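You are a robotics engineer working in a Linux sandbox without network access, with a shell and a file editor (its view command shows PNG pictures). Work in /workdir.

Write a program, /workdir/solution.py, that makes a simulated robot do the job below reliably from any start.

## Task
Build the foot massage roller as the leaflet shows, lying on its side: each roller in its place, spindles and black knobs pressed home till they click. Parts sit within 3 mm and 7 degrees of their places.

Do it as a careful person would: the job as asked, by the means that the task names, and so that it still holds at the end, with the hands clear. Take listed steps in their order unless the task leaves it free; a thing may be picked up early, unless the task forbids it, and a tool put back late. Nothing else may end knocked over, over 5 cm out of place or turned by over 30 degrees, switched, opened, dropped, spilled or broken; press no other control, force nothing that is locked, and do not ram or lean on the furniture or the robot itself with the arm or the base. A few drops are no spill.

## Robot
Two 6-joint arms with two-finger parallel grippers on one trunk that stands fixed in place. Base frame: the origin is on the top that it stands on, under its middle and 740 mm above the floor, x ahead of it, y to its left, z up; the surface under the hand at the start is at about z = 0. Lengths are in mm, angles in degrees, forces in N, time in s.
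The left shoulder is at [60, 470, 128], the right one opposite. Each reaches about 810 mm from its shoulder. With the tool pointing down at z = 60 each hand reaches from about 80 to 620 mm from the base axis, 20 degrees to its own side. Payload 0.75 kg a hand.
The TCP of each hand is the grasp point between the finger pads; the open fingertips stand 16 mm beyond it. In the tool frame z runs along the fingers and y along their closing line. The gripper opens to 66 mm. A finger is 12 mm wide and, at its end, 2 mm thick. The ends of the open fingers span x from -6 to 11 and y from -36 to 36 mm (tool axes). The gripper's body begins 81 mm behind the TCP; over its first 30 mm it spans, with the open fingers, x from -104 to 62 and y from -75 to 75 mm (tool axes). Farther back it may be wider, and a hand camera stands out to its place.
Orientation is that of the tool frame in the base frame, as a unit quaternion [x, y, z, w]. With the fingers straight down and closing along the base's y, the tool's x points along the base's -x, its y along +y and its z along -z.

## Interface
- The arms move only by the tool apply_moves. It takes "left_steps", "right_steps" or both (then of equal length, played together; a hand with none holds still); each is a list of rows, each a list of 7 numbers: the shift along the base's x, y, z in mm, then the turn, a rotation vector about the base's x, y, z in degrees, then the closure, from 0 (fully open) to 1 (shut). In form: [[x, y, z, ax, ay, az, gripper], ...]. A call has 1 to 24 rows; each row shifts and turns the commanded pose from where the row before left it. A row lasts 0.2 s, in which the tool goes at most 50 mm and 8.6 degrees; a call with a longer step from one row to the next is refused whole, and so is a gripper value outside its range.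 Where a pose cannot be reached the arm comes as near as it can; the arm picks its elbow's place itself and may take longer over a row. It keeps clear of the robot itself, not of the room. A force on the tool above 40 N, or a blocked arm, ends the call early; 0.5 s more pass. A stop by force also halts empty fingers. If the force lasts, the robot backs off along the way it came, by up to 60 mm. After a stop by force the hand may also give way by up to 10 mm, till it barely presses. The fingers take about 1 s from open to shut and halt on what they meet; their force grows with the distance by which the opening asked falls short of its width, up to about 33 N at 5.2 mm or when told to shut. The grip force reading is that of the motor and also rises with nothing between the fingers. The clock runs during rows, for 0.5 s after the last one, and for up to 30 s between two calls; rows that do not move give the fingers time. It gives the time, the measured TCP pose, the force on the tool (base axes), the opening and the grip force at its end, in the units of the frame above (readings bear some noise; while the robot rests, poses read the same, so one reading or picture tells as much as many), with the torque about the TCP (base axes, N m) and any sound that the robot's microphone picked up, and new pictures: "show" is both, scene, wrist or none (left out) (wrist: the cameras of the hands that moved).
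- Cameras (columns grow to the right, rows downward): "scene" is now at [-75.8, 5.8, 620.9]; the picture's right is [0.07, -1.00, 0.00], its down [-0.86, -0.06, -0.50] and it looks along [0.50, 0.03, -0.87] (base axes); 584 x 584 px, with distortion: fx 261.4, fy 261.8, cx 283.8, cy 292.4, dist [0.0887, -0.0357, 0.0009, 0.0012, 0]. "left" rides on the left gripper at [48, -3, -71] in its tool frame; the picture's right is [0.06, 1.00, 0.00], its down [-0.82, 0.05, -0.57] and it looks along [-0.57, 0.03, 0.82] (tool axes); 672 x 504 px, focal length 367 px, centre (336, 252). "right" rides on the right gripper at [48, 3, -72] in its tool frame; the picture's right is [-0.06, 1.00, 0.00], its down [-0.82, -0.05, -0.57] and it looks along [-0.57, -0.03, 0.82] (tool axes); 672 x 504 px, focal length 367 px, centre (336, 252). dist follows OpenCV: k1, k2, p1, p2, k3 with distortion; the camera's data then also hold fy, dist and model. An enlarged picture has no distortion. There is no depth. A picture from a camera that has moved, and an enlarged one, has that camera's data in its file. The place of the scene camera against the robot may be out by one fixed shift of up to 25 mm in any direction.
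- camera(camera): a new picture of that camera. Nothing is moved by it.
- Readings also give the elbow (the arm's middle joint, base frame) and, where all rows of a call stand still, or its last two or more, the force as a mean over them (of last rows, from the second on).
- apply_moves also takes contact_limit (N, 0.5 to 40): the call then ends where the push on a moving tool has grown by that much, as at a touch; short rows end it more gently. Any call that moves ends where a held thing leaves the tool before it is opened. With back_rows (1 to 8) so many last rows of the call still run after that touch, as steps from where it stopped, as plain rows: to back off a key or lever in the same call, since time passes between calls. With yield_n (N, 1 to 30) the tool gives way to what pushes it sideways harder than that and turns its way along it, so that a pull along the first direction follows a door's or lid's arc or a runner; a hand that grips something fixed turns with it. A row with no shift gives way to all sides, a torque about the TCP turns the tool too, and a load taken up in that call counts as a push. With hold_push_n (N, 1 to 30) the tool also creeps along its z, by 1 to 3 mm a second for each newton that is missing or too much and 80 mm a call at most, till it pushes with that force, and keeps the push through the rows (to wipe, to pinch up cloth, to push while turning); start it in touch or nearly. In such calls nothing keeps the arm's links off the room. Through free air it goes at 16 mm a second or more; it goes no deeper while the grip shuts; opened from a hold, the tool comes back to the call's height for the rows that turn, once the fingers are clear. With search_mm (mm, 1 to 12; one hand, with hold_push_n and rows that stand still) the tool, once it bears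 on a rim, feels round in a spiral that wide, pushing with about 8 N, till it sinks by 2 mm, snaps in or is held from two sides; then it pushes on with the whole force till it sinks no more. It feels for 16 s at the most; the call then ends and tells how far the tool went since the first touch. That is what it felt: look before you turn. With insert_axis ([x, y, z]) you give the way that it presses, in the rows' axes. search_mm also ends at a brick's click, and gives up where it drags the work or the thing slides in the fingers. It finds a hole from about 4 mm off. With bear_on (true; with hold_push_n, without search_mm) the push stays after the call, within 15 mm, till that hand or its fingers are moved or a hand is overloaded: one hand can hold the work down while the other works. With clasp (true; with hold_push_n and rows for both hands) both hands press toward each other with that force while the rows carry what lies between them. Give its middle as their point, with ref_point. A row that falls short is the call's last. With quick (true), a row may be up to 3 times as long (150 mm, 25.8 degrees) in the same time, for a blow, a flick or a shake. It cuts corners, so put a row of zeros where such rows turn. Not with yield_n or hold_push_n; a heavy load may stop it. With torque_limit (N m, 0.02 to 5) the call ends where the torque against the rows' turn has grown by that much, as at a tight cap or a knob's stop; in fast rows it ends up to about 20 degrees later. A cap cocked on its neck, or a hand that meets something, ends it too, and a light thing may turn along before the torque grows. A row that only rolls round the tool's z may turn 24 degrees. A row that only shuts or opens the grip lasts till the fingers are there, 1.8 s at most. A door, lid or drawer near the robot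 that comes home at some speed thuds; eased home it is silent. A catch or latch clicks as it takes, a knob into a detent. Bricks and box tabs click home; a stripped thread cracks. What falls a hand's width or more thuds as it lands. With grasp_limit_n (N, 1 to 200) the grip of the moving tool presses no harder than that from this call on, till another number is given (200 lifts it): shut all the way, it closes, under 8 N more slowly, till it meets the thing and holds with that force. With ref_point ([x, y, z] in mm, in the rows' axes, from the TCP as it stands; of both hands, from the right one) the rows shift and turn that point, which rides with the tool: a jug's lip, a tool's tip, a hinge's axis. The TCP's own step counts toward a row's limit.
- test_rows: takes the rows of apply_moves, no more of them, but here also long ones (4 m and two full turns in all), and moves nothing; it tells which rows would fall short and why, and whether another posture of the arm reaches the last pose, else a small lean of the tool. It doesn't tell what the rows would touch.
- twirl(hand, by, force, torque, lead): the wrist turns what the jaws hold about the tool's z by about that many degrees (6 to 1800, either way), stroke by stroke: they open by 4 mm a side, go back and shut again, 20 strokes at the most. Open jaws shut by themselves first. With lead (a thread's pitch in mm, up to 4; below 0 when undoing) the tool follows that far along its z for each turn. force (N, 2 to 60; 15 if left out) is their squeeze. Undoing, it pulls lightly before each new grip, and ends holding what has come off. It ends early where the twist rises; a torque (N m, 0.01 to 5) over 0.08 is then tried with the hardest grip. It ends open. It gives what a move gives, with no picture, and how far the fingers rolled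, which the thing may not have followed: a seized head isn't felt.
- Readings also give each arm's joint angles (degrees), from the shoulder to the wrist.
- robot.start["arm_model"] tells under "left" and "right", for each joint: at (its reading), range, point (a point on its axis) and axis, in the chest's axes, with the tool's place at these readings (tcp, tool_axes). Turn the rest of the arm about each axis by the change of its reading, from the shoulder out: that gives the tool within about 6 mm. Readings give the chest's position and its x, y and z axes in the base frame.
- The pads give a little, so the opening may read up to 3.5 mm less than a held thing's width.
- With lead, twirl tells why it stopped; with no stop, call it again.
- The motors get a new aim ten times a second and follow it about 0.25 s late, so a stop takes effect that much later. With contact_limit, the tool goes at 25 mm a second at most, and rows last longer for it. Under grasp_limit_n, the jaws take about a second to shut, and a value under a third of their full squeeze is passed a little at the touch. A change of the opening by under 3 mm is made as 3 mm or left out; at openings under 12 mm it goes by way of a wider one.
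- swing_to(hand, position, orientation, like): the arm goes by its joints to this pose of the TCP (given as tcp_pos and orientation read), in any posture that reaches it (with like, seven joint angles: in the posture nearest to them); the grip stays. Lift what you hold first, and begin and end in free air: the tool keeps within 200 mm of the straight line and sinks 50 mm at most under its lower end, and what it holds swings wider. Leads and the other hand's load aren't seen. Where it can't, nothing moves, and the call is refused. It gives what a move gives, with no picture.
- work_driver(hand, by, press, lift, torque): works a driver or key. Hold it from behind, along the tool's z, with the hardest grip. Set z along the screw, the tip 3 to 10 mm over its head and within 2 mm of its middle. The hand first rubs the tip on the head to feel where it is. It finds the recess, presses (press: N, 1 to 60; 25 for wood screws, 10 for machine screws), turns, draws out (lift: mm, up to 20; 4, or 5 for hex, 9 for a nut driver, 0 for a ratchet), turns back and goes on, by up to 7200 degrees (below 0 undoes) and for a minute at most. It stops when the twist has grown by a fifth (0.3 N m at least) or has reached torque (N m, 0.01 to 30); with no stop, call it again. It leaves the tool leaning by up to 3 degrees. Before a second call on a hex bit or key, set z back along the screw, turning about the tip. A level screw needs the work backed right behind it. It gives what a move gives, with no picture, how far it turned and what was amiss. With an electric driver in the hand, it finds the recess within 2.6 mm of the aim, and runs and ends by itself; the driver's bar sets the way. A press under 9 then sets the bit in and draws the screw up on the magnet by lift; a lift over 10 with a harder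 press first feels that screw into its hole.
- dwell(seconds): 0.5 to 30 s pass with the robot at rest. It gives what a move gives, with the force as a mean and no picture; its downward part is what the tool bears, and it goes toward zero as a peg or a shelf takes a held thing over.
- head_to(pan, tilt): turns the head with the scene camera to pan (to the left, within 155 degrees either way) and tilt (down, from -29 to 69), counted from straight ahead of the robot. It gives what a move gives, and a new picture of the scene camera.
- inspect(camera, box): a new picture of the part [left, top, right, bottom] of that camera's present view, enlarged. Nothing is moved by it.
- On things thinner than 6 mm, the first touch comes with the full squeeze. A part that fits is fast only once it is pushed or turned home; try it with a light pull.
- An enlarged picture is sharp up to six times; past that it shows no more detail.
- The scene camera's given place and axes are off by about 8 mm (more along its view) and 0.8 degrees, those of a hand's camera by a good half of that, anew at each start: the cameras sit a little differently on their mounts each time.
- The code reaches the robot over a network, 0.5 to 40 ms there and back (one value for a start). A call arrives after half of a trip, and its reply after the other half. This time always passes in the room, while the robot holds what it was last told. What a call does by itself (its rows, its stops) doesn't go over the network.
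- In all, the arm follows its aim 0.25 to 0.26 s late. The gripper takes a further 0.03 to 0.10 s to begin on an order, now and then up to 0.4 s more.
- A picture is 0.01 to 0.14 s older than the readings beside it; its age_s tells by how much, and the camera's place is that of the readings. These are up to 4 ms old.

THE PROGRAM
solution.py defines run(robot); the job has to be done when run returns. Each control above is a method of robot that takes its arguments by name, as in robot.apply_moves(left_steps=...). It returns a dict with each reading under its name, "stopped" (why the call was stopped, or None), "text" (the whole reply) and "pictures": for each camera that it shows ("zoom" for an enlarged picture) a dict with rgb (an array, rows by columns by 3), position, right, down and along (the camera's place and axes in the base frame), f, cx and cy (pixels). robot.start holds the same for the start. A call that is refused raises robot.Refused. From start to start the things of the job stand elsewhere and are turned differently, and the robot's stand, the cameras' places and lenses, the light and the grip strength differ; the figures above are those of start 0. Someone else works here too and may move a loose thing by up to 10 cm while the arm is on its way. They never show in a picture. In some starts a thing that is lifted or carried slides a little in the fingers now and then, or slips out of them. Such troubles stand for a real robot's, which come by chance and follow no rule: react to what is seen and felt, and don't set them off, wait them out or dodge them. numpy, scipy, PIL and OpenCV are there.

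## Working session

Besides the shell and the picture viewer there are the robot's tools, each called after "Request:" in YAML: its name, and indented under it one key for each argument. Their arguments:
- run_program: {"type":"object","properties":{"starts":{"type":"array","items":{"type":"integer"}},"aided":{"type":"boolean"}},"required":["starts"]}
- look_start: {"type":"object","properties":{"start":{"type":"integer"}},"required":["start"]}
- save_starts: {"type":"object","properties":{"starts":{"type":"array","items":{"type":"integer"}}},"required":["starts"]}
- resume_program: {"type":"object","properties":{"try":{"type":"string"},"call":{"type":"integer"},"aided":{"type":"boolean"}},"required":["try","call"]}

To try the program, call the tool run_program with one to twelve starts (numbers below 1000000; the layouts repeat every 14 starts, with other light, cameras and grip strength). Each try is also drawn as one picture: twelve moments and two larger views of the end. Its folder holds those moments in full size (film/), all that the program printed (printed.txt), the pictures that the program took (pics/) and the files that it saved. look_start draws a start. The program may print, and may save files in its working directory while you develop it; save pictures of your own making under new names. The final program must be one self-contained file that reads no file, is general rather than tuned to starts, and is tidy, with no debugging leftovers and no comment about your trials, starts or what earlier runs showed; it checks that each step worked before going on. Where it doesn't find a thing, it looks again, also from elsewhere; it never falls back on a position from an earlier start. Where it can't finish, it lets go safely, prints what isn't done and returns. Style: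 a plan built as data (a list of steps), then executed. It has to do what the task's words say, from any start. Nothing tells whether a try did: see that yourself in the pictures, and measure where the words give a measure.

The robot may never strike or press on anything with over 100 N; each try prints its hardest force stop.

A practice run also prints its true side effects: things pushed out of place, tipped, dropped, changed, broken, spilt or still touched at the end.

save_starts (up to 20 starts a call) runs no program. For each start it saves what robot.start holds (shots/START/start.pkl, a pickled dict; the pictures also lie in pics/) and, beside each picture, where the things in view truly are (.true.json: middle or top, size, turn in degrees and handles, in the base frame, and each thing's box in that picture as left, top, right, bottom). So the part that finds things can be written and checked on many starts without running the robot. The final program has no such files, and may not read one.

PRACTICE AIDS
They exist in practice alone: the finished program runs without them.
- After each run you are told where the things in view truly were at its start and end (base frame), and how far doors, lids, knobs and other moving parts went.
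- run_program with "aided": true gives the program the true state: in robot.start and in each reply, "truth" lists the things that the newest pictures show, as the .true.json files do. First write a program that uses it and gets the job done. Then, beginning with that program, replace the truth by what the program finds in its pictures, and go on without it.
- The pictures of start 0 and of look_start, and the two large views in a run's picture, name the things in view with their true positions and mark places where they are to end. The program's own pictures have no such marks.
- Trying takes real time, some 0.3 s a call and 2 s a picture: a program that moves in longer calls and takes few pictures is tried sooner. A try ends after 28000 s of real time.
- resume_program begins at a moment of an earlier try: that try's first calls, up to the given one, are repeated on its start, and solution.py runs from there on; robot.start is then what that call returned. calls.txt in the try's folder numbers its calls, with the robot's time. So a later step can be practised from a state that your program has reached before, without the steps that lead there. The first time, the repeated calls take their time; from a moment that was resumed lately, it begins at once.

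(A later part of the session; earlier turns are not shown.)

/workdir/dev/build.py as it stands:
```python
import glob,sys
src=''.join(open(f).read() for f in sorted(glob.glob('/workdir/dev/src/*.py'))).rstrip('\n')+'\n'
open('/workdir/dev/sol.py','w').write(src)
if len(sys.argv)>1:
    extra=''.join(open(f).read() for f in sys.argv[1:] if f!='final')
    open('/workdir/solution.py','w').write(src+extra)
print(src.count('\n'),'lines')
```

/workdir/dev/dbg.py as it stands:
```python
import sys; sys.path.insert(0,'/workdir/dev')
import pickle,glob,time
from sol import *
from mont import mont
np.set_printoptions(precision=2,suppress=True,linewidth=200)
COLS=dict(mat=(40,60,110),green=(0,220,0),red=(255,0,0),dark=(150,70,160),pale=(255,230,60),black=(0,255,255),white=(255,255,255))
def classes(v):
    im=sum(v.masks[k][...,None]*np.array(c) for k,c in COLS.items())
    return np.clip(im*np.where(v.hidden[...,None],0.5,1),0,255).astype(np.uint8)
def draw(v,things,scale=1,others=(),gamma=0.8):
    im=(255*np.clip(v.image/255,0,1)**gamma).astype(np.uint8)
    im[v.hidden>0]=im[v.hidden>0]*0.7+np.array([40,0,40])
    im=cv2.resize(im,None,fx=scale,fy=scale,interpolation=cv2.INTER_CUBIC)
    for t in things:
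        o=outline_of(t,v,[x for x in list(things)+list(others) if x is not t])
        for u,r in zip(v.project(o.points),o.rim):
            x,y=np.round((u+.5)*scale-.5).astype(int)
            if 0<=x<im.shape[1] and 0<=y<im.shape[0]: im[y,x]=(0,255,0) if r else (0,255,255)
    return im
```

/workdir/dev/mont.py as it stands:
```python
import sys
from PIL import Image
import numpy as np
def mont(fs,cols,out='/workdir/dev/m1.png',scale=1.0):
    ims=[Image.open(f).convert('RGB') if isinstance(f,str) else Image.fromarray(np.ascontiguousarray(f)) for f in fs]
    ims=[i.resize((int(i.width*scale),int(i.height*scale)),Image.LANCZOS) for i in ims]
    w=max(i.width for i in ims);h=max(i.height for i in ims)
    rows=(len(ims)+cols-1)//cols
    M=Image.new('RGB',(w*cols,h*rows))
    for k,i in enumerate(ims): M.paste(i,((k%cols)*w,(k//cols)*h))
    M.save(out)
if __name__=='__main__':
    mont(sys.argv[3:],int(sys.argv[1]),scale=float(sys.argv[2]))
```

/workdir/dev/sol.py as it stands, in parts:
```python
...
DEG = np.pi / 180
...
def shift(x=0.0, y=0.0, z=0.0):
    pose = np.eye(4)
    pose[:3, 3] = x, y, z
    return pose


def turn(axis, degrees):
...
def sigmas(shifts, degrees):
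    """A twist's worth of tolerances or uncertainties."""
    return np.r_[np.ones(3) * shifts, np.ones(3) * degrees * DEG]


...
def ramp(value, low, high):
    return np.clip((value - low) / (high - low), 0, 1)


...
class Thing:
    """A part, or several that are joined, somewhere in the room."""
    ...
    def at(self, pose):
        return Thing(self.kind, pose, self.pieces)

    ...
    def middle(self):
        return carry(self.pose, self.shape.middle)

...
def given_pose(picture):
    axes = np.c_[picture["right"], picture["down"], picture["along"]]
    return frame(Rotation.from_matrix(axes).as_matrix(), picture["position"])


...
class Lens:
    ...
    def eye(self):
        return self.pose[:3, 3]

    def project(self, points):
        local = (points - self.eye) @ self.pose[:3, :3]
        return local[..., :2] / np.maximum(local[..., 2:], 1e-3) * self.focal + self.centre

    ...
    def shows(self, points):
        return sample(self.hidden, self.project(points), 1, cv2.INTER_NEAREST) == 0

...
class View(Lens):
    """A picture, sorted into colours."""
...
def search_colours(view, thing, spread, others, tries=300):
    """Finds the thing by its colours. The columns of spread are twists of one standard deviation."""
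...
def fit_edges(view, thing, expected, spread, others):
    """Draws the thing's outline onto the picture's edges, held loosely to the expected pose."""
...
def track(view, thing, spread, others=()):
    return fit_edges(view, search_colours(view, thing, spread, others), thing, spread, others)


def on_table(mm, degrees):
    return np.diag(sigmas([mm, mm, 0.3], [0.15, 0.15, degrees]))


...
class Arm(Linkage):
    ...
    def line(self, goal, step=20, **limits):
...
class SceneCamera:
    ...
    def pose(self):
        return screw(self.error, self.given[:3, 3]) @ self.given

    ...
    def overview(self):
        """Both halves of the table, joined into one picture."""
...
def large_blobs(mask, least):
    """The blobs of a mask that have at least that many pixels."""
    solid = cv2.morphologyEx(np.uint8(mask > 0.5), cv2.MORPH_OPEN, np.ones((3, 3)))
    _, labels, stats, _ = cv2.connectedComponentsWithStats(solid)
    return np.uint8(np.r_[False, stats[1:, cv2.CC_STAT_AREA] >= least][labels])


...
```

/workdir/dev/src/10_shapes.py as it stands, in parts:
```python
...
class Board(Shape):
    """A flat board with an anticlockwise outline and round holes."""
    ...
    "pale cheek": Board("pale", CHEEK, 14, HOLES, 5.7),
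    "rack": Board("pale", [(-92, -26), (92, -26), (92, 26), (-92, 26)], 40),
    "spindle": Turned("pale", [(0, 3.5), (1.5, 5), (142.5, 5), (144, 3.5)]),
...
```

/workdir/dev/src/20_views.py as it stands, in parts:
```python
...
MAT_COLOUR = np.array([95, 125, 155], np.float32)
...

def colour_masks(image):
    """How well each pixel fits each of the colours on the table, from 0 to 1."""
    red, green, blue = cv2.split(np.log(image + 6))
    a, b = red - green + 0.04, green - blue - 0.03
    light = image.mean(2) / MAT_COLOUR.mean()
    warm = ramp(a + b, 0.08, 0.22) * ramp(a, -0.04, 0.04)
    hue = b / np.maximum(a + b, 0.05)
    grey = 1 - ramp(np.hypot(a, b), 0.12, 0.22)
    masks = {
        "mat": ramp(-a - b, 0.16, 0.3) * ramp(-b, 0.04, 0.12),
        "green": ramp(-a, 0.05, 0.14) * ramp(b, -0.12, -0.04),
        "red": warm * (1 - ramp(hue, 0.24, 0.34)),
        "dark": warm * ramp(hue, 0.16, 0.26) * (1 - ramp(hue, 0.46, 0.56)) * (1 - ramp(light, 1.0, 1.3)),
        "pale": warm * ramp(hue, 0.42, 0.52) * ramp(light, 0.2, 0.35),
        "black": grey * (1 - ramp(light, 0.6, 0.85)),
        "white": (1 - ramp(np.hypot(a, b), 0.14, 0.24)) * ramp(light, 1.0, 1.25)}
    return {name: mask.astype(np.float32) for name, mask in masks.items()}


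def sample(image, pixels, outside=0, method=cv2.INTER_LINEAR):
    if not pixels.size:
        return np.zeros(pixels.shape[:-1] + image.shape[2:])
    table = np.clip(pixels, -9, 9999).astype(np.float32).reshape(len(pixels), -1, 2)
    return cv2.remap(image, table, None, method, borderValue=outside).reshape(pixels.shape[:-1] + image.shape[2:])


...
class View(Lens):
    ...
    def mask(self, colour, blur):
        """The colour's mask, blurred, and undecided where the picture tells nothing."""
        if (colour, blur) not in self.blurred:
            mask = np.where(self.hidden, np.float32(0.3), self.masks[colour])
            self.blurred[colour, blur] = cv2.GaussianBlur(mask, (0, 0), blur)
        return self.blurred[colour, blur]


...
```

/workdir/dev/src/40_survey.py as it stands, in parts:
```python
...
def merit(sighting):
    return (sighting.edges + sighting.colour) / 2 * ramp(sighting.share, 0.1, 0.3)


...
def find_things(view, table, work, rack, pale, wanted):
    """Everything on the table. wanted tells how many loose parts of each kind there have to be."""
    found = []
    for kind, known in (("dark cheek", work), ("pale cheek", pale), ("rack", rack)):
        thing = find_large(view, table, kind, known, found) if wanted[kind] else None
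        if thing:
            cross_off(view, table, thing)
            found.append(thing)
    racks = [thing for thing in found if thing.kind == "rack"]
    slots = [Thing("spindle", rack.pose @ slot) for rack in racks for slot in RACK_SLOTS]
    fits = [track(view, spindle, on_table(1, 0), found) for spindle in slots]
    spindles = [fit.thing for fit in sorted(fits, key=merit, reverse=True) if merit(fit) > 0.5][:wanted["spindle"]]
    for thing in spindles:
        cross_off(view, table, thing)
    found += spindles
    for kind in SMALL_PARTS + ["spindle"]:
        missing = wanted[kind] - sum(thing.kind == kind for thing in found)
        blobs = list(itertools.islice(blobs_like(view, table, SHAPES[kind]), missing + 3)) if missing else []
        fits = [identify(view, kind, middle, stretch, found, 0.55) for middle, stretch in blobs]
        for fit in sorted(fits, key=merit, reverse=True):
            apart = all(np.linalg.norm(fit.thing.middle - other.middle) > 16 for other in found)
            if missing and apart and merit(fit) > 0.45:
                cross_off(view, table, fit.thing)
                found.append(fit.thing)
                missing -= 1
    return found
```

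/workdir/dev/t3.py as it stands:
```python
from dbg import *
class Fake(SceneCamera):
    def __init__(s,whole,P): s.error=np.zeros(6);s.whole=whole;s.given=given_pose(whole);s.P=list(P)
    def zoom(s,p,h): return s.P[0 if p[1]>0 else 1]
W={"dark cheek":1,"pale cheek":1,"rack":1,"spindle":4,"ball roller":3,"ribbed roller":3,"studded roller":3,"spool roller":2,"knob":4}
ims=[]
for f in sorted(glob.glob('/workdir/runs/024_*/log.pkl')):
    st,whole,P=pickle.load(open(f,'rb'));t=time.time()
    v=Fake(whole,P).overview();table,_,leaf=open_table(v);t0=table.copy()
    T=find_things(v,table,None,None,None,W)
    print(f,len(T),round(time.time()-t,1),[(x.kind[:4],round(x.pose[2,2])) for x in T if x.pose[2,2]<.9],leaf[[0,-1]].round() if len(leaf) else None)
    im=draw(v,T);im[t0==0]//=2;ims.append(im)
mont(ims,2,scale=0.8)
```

View /workdir/dev/m1.png

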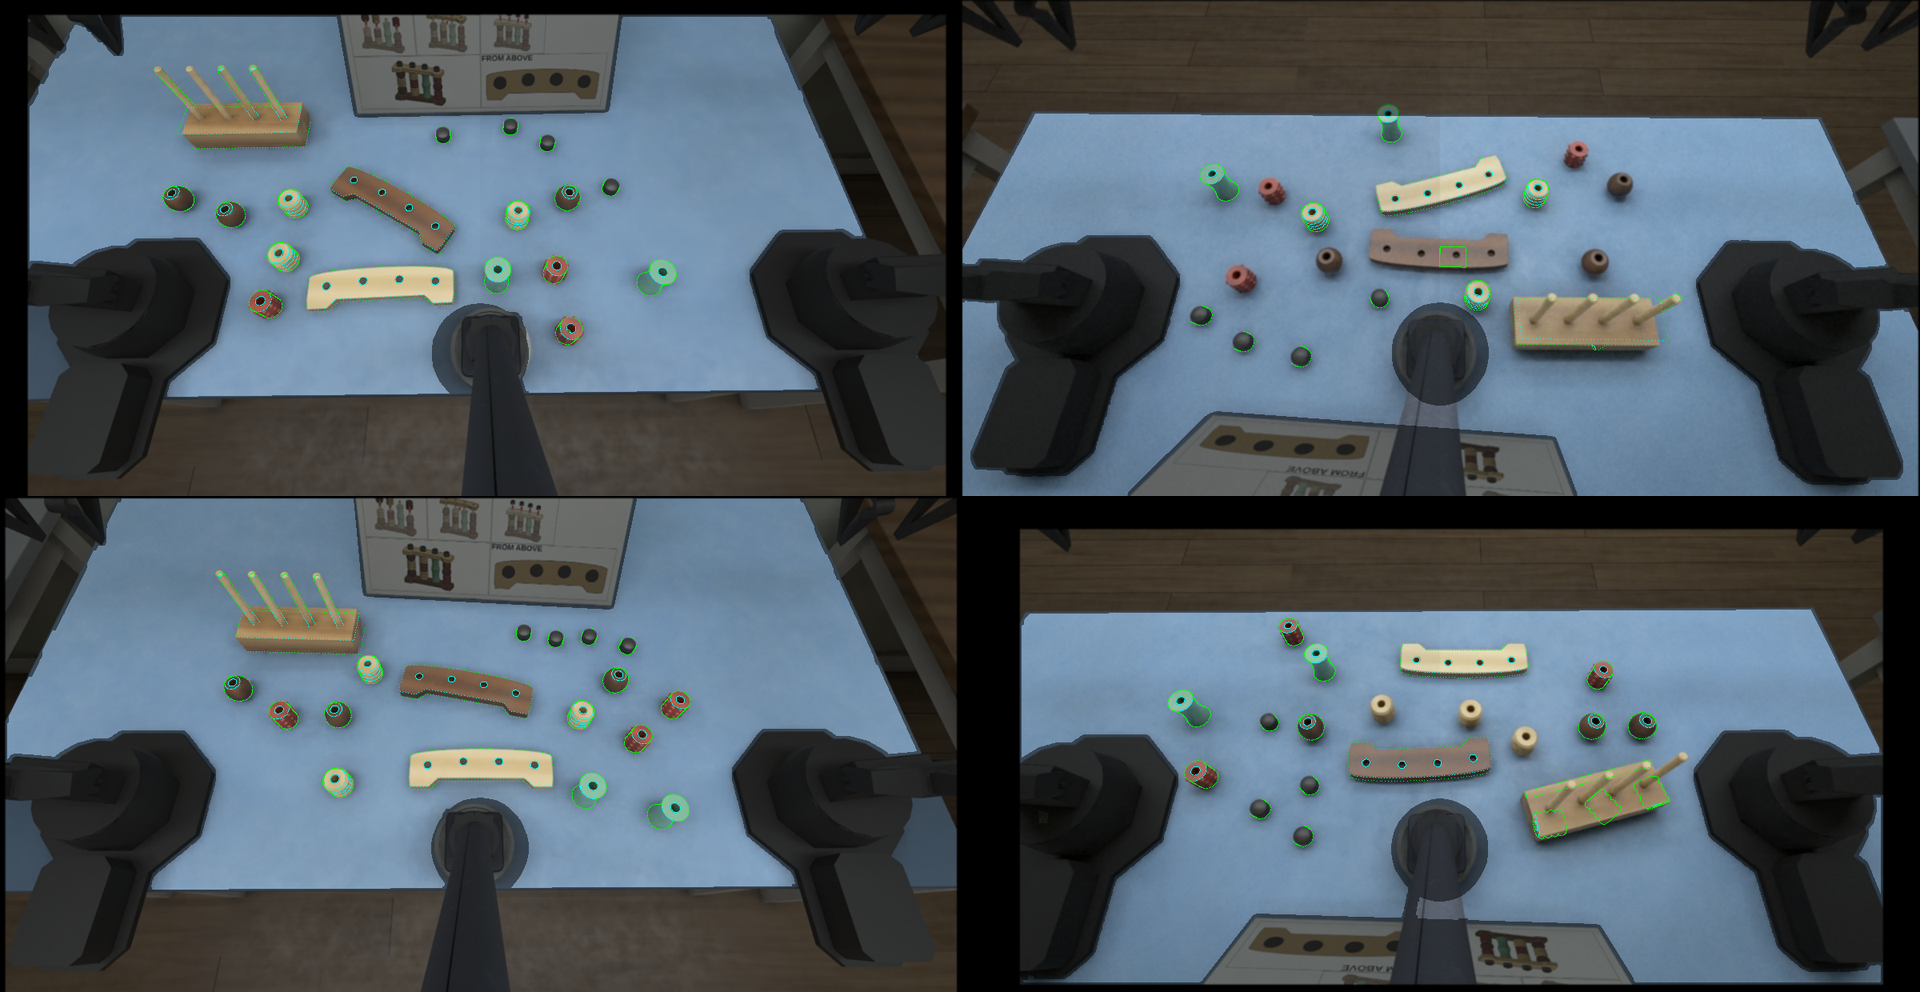

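```bash
cd /workdir/dev && cat > t4.py <<'E'
from dbg import *
import sol
from plot import *
def truth_things(tr):
    T=[]
    for t in tr:
        k={'wooden spindle':'spindle','end knob':'knob'}.get(t['name'],t['name']);c=t['centre']
        P=shift(c[0],c[1],t['foot_top_z'][0])@turn('z',t['yaw'])
        if 'cheek' in k: P=P@shift(0,3.5,0)
        T.append(Thing(k,P))
    return T
if __name__=='__main__':
  rows=[]
  for s in range(14):
    st=pickle.load(open(f'/workdir/shots/{s}/start.pkl','rb'))
  for f in sorted(glob.glob('/workdir/runs/010_*/log.pkl')):
    log,P=pickle.load(open(f,'rb'));T=truth_things(P[0]['truth'])
    for k in range(2,26):
        v=View(P[k]['pic'],given_pose(P[k]['pic']));fg=(1-v.masks['mat'])*(1-v.masks['black'])*(1-v.masks['white']*(1-v.masks['pale']))
        M=dict(v.masks)
        for c in('dark','red','pale'): v.masks[c]=np.maximum(M[c],0.6*fg*(1-M['green']))
        if k>7:
            v.hidden=np.uint8(cv2.dilate(large_blobs(M['black'],3000),np.ones((9,9))))
        allp=[(t.shape,t.pose) for t in T]
        W=Thing('dark cheek',np.eye(4),allp)
        Ts=[t for t in T if k>7 and np.linalg.norm(t.middle-v.eye)<450 or k<8 and v.shows(t.middle[None])[0]]
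        if len(Ts)<2: continue
        c=np.mean([t.middle for t in Ts],0);W=Thing('dark cheek',shift(*c),[(t.shape,shift(*-c)@t.pose) for t in Ts])
        sp=np.diag(sigmas([15,15,8],[1,1,1 if k<8 else 4]))
        w=search_colours(v,W,sp,(),1500);w=fit_edges(v,w,w,sp,()).thing
        Ts=[t.at(w.pose@shift(*-c)@t.pose) for t in Ts]
        for t in Ts:
            if not v.shows(t.middle[None])[0]: continue
            oth=[x for x in Ts if x is not t];r=track(v,t,on_table(1.5,1),oth)
            if r.edges<0.55 or r.share<0.7: continue
            m=np.zeros_like(v.hidden);pts=r.thing.skin;u=np.round(v.project(pts)).astype(int);ok=v.shows(pts)
            m[u[ok,1].clip(0,m.shape[0]-1),u[ok,0].clip(0,m.shape[1]-1)]=1;m=cv2.erode(cv2.morphologyEx(m,cv2.MORPH_CLOSE,np.ones((7,7))),np.ones((5,5)))
            px=cv2.GaussianBlur(v.image,(0,0),0.8)[m>0]
            if len(px)>10: rows.append((f[-10:-8],k<8,t.kind,px[np.random.permutation(len(px))[:60]]))
  pickle.dump(rows,open('col.pkl','wb'));print(len(rows))
E
time python3 t4.py; cat > t5.py <<'E'
from dbg import *
rows=pickle.load(open('col.pkl','rb'))
C={'dark cheek':(0,0,255),'ball roller':(0,200,200),'studded roller':(255,0,0),'ribbed roller':(220,200,0),'pale cheek':(255,140,0),'spindle':(0,0,0),'spool roller':(0,180,0),'knob':(200,0,200)}
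ims=[]
for sel in(lambda r:r[1] and r[0] not in('18','27'),lambda r:r[1] and r[0] in('18','27'),lambda r:not r[1]):
  A=np.full((500,600,3),255,np.uint8);B=A.copy()
  for g in np.arange(-5,12)/10: 
    cv2.line(A,(int(200+g*400),0),(int(200+g*400),500),(200,)*3 if g else(0,0,0));cv2.line(A,(0,int(380-g*400)),(600,int(380-g*400)),(200,)*3 if g else(0,0,0))
    cv2.line(B,(int(150+g*400),0),(int(150+g*400),500),(200,)*3 if g else(0,0,0))
  for l in(.1,.2,.4,.6,.8,1,1.5,2):cv2.line(B,(0,int(130-np.log(l)*140)),(600,int(130-np.log(l)*140)),(200,)*3 if l!=1 else(0,0,0))
  for r in rows:
    if not sel(r): continue
    p=r[3][:25];L=np.log(p+6);a=L[:,0]-L[:,1]+.04;b=L[:,1]-L[:,2]-.03;l=p.mean(1)/125
    for x,y,z in zip(a,b,l):
        cv2.circle(A,(int(200+x*400),int(380-y*400)),1,C[r[2]],-1)
        if x+y>0.08 and 'spool' not in r[2]: cv2.circle(B,(int(150+y/(x+y)*400),int(130-np.log(z+.01)*140)),1,C[r[2]],-1)
  ims+=[A,B]
mont(ims[::2]+ims[1::2],3)
E
python3 t5.py
```

```text
1070
real	1m7.290s
user	1m6.821s
sys	0m0.715s
```

View /workdir/dev/m1.png

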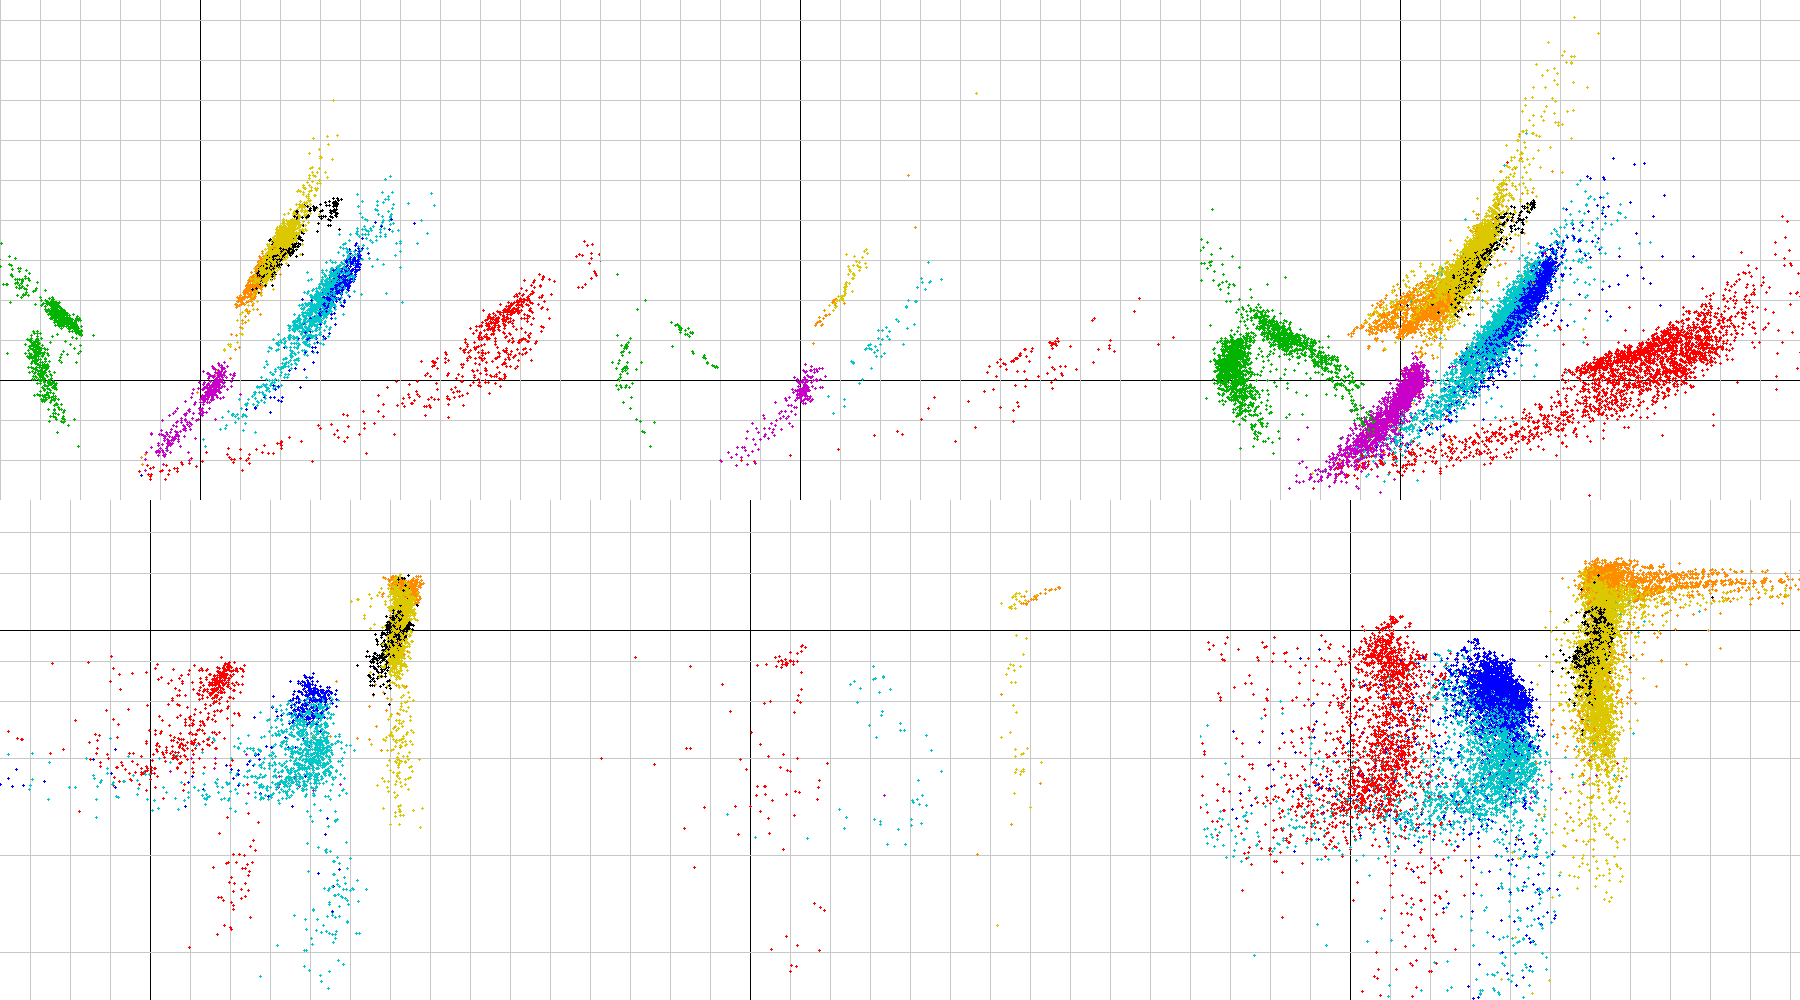

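```bash
cd /workdir/dev && python3 - <<'E'
s=open('src/20_views.py').read()
a=s.index('def colour_masks');b=s.index('def sample')
s=s[:a]+'''def colour_masks(image):
    """How well each pixel fits each of the colours on the table, from 0 to 1."""
    red, green, blue = cv2.split(np.log((image + 6) / (MAT_COLOUR + 6)))
    unlike_mat = np.hypot(red - green, green - blue)
    hue = np.arctan2(green - blue, red - green) / DEG
    light = image.mean(2) / MAT_COLOUR.mean()

    def hues(low, high):
        return ramp(hue, low - 2, low + 2) * (1 - ramp(hue, high - 2, high + 2))

    greyish = hues(20, 70) * (1 - ramp(unlike_mat, 0.42, 0.5))
    masks = {
        "mat": (1 - ramp(unlike_mat, 0.1, 0.18)) * ramp(light, 0.15, 0.25),
        "red": hues(-5, 28) * ramp(unlike_mat, 0.15, 0.35),
        "dark": hues(27, 48) * ramp(unlike_mat, 0.22, 0.4) * (1 - ramp(light, 1.0, 1.3)),
        "pale": hues(48, 80) * ramp(unlike_mat, 0.25, 0.42) * ramp(light, 0.12, 0.25),
        "green": hues(80, 135) * ramp(unlike_mat, 0.1, 0.2),
        "black": greyish * ramp(unlike_mat, 0.08, 0.18) * (1 - ramp(light, 0.65, 0.9)),
        "white": greyish * ramp(unlike_mat, 0.2, 0.28) * ramp(light, 0.95, 1.15)}
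    return {name: mask.astype(np.float32) for name, mask in masks.items()}


'''+s[b:]
open('src/20_views.py','w').write(s)
E
python3 build.py; cat > t6.py <<'E'
from dbg import *
exec(open('t3.py').read().split('W={')[0])
ims=[]
for f in sorted(glob.glob('/workdir/runs/024_*/log.pkl')):
    st,whole,P=pickle.load(open(f,'rb'));v=Fake(whole,P).overview();ims.append(classes(v))
mont(ims,2,scale=0.7)
E
python3 t6.py
```

```text
892 lines
```

View /workdir/dev/m1.png

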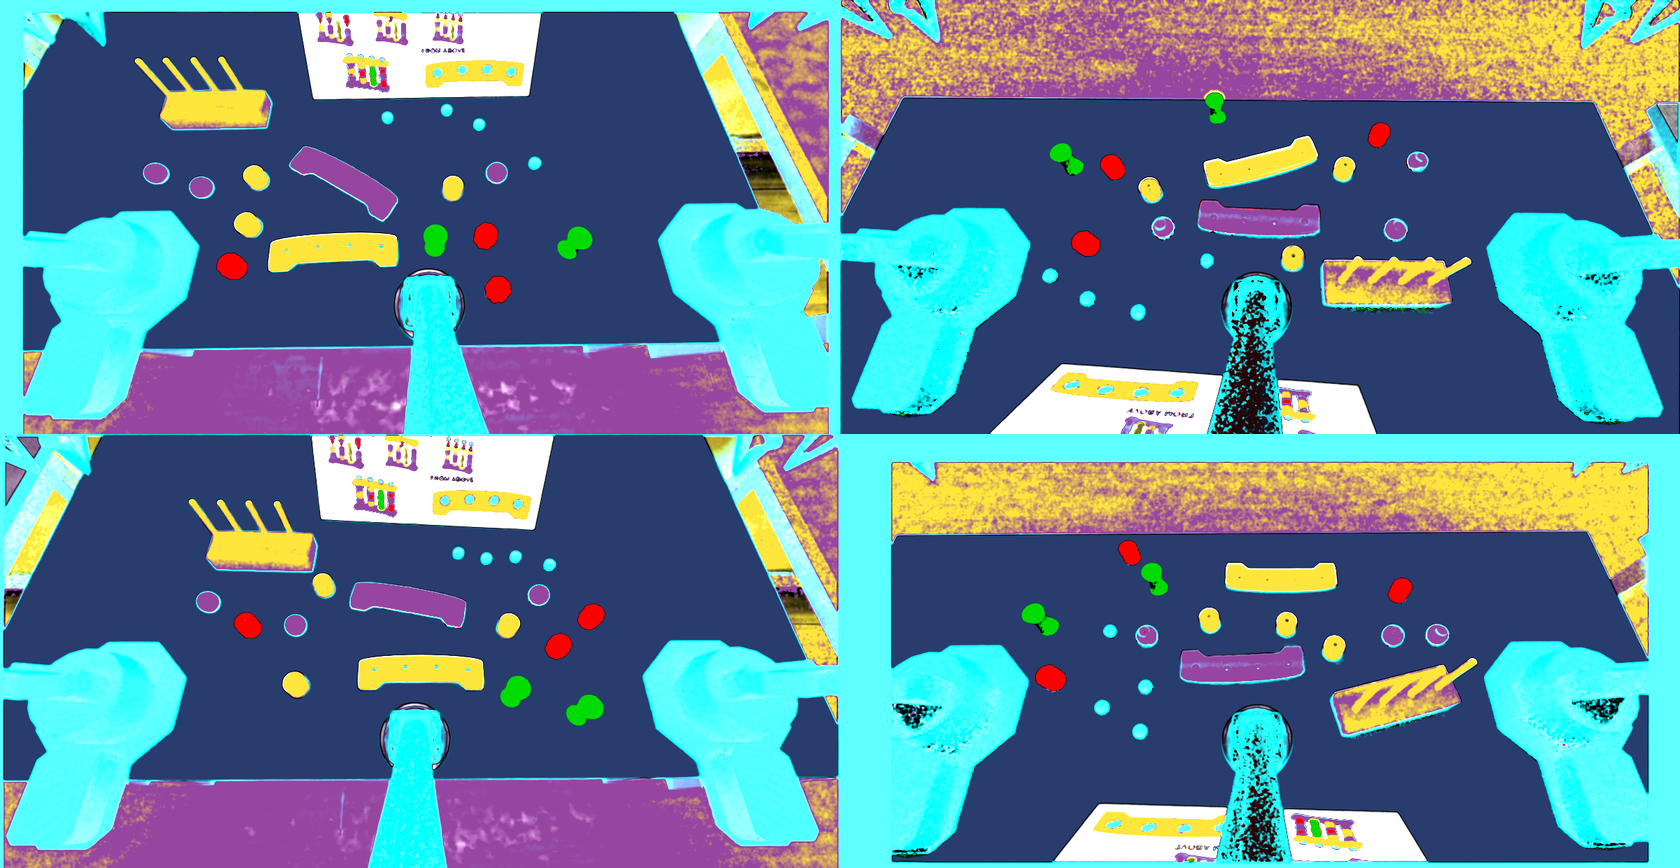

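```bash
cd /workdir/dev && python3 - <<'E'
s=open('src/20_views.py').read()
s=s.replace('greyish = hues(20, 70)','greyish = hues(5, 80)').replace('hues(80, 135)','hues(80, 170)')
s=s.replace('''        "green": hues''','''        "brown": hues(38, 65) * ramp(unlike_mat, 0.22, 0.4),
        "green": hues''')
open('src/20_views.py','w').write(s)
s=open('src/10_shapes.py').read()
s=s.replace('"rack": Board("pale"','"rack": Board("brown"')
open('src/10_shapes.py','w').write(s)
s=open('src/40_survey.py').read()
s=s.replace('''    fits = [track(view, spindle, on_table(1, 0), found) for spindle in slots]
    spindles = [fit.thing for fit in sorted(fits, key=merit, reverse=True) if merit(fit) > 0.5][:wanted["spindle"]]
''','''    fits = [fit_edges(view, spindle, spindle, np.diag(sigmas(1.5, 0.7)), found) for spindle in slots]
    spindles = [fit.thing for fit in sorted(fits, key=lambda fit: -fit.edges) if fit.edges > 0.4][:wanted["spindle"]]
''')
open('src/40_survey.py','w').write(s)
s=open('dbg.py').read()
s+='''
def spy(mod):
    f=mod.fit_edges;mod.LOG=[]
    def g(*a):
        r=f(*a);mod.LOG.append(r);return r
    mod.fit_edges=g
def best_of(mod,T):
    return ' '.join(f"{t.kind[:4]}:{r.edges:.2f}/{r.colour:.2f}" for t in T for r in mod.LOG if r.thing is t)
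'''
open('dbg.py','w').write(s)
s=open('t3.py').read()
s=s.replace('ims=[]','import sol;spy(sol);ims=[]').replace("    im=draw","    print(best_of(sol,T));im=draw")
open('t3.py','w').write(s)
E
python3 build.py; python3 t3.py
```

```text
893 lines
/workdir/runs/024_start10/log.pkl 22 1.1 [] [[ 400.  219.    1.]
 [ 608. -219.  330.]]
dark:0.90/0.75 pale:0.93/0.84 rack:0.68/0.59 spin:0.84/0.81 spin:0.80/0.77 spin:0.78/0.78 spin:0.78/0.78 ball:0.87/0.84 ball:0.85/0.79 ball:0.88/0.72 ribb:0.79/0.88 ribb:0.77/0.88 ribb:0.74/0.88 stud:0.75/0.60 stud:0.63/0.68 stud:0.60/0.71 spoo:0.92/0.88 spoo:0.82/0.82 knob:0.98/0.71 knob:0.97/0.70 knob:0.94/0.71 knob:0.93/0.71
/workdir/runs/024_start13/log.pkl 20 1.1 [('spin', 0)] [[ -97. -145.    1.]
 [-271.  306.  330.]]
dark:0.82/0.68 pale:0.83/0.62 rack:0.70/0.53 spin:0.52/0.66 ball:0.87/0.53 ball:0.78/0.61 ball:0.81/0.46 ribb:0.76/0.76 ribb:0.65/0.78 ribb:0.74/0.61 stud:0.71/0.80 stud:0.67/0.84 stud:0.70/0.80 spoo:0.78/0.85 spoo:0.85/0.74 knob:0.90/0.68 knob:0.84/0.72 knob:0.88/0.67 knob:0.89/0.57 spin:0.52/0.52
/workdir/runs/024_start3/log.pkl 22 1.2 [] [[ 433.  207.    1.]
 [ 604. -245.  330.]]
dark:0.93/0.77 pale:0.92/0.80 rack:0.67/0.61 spin:0.82/0.79 spin:0.82/0.78 spin:0.81/0.77 spin:0.76/0.75 ball:0.85/0.84 ball:0.88/0.81 ball:0.86/0.77 ribb:0.72/0.89 ribb:0.73/0.86 ribb:0.74/0.84 stud:0.69/0.69 stud:0.59/0.73 stud:0.61/0.71 spoo:0.93/0.90 spoo:0.90/0.84 knob:0.94/0.76 knob:0.95/0.72 knob:0.90/0.72 knob:0.91/0.71
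/workdir/runs/024_start4/log.pkl 22 1.1 [] [[ -87. -199.    1.]
 [-277.  229.  330.]]
dark:0.79/0.79 pale:0.79/0.73 rack:0.68/0.57 spin:0.57/0.73 spin:0.48/0.60 spin:0.46/0.68 spin:0.44/0.50 ball:0.86/0.73 ball:0.83/0.66 ball:0.85/0.60 ribb:0.75/0.84 ribb:0.72/0.84 ribb:0.73/0.83 stud:0.73/0.89 stud:0.65/0.85 stud:0.69/0.77 spoo:0.84/0.85 spoo:0.78/0.89 knob:0.92/0.76 knob:0.90/0.77 knob:0.85/0.79 knob:0.91/0.64
```

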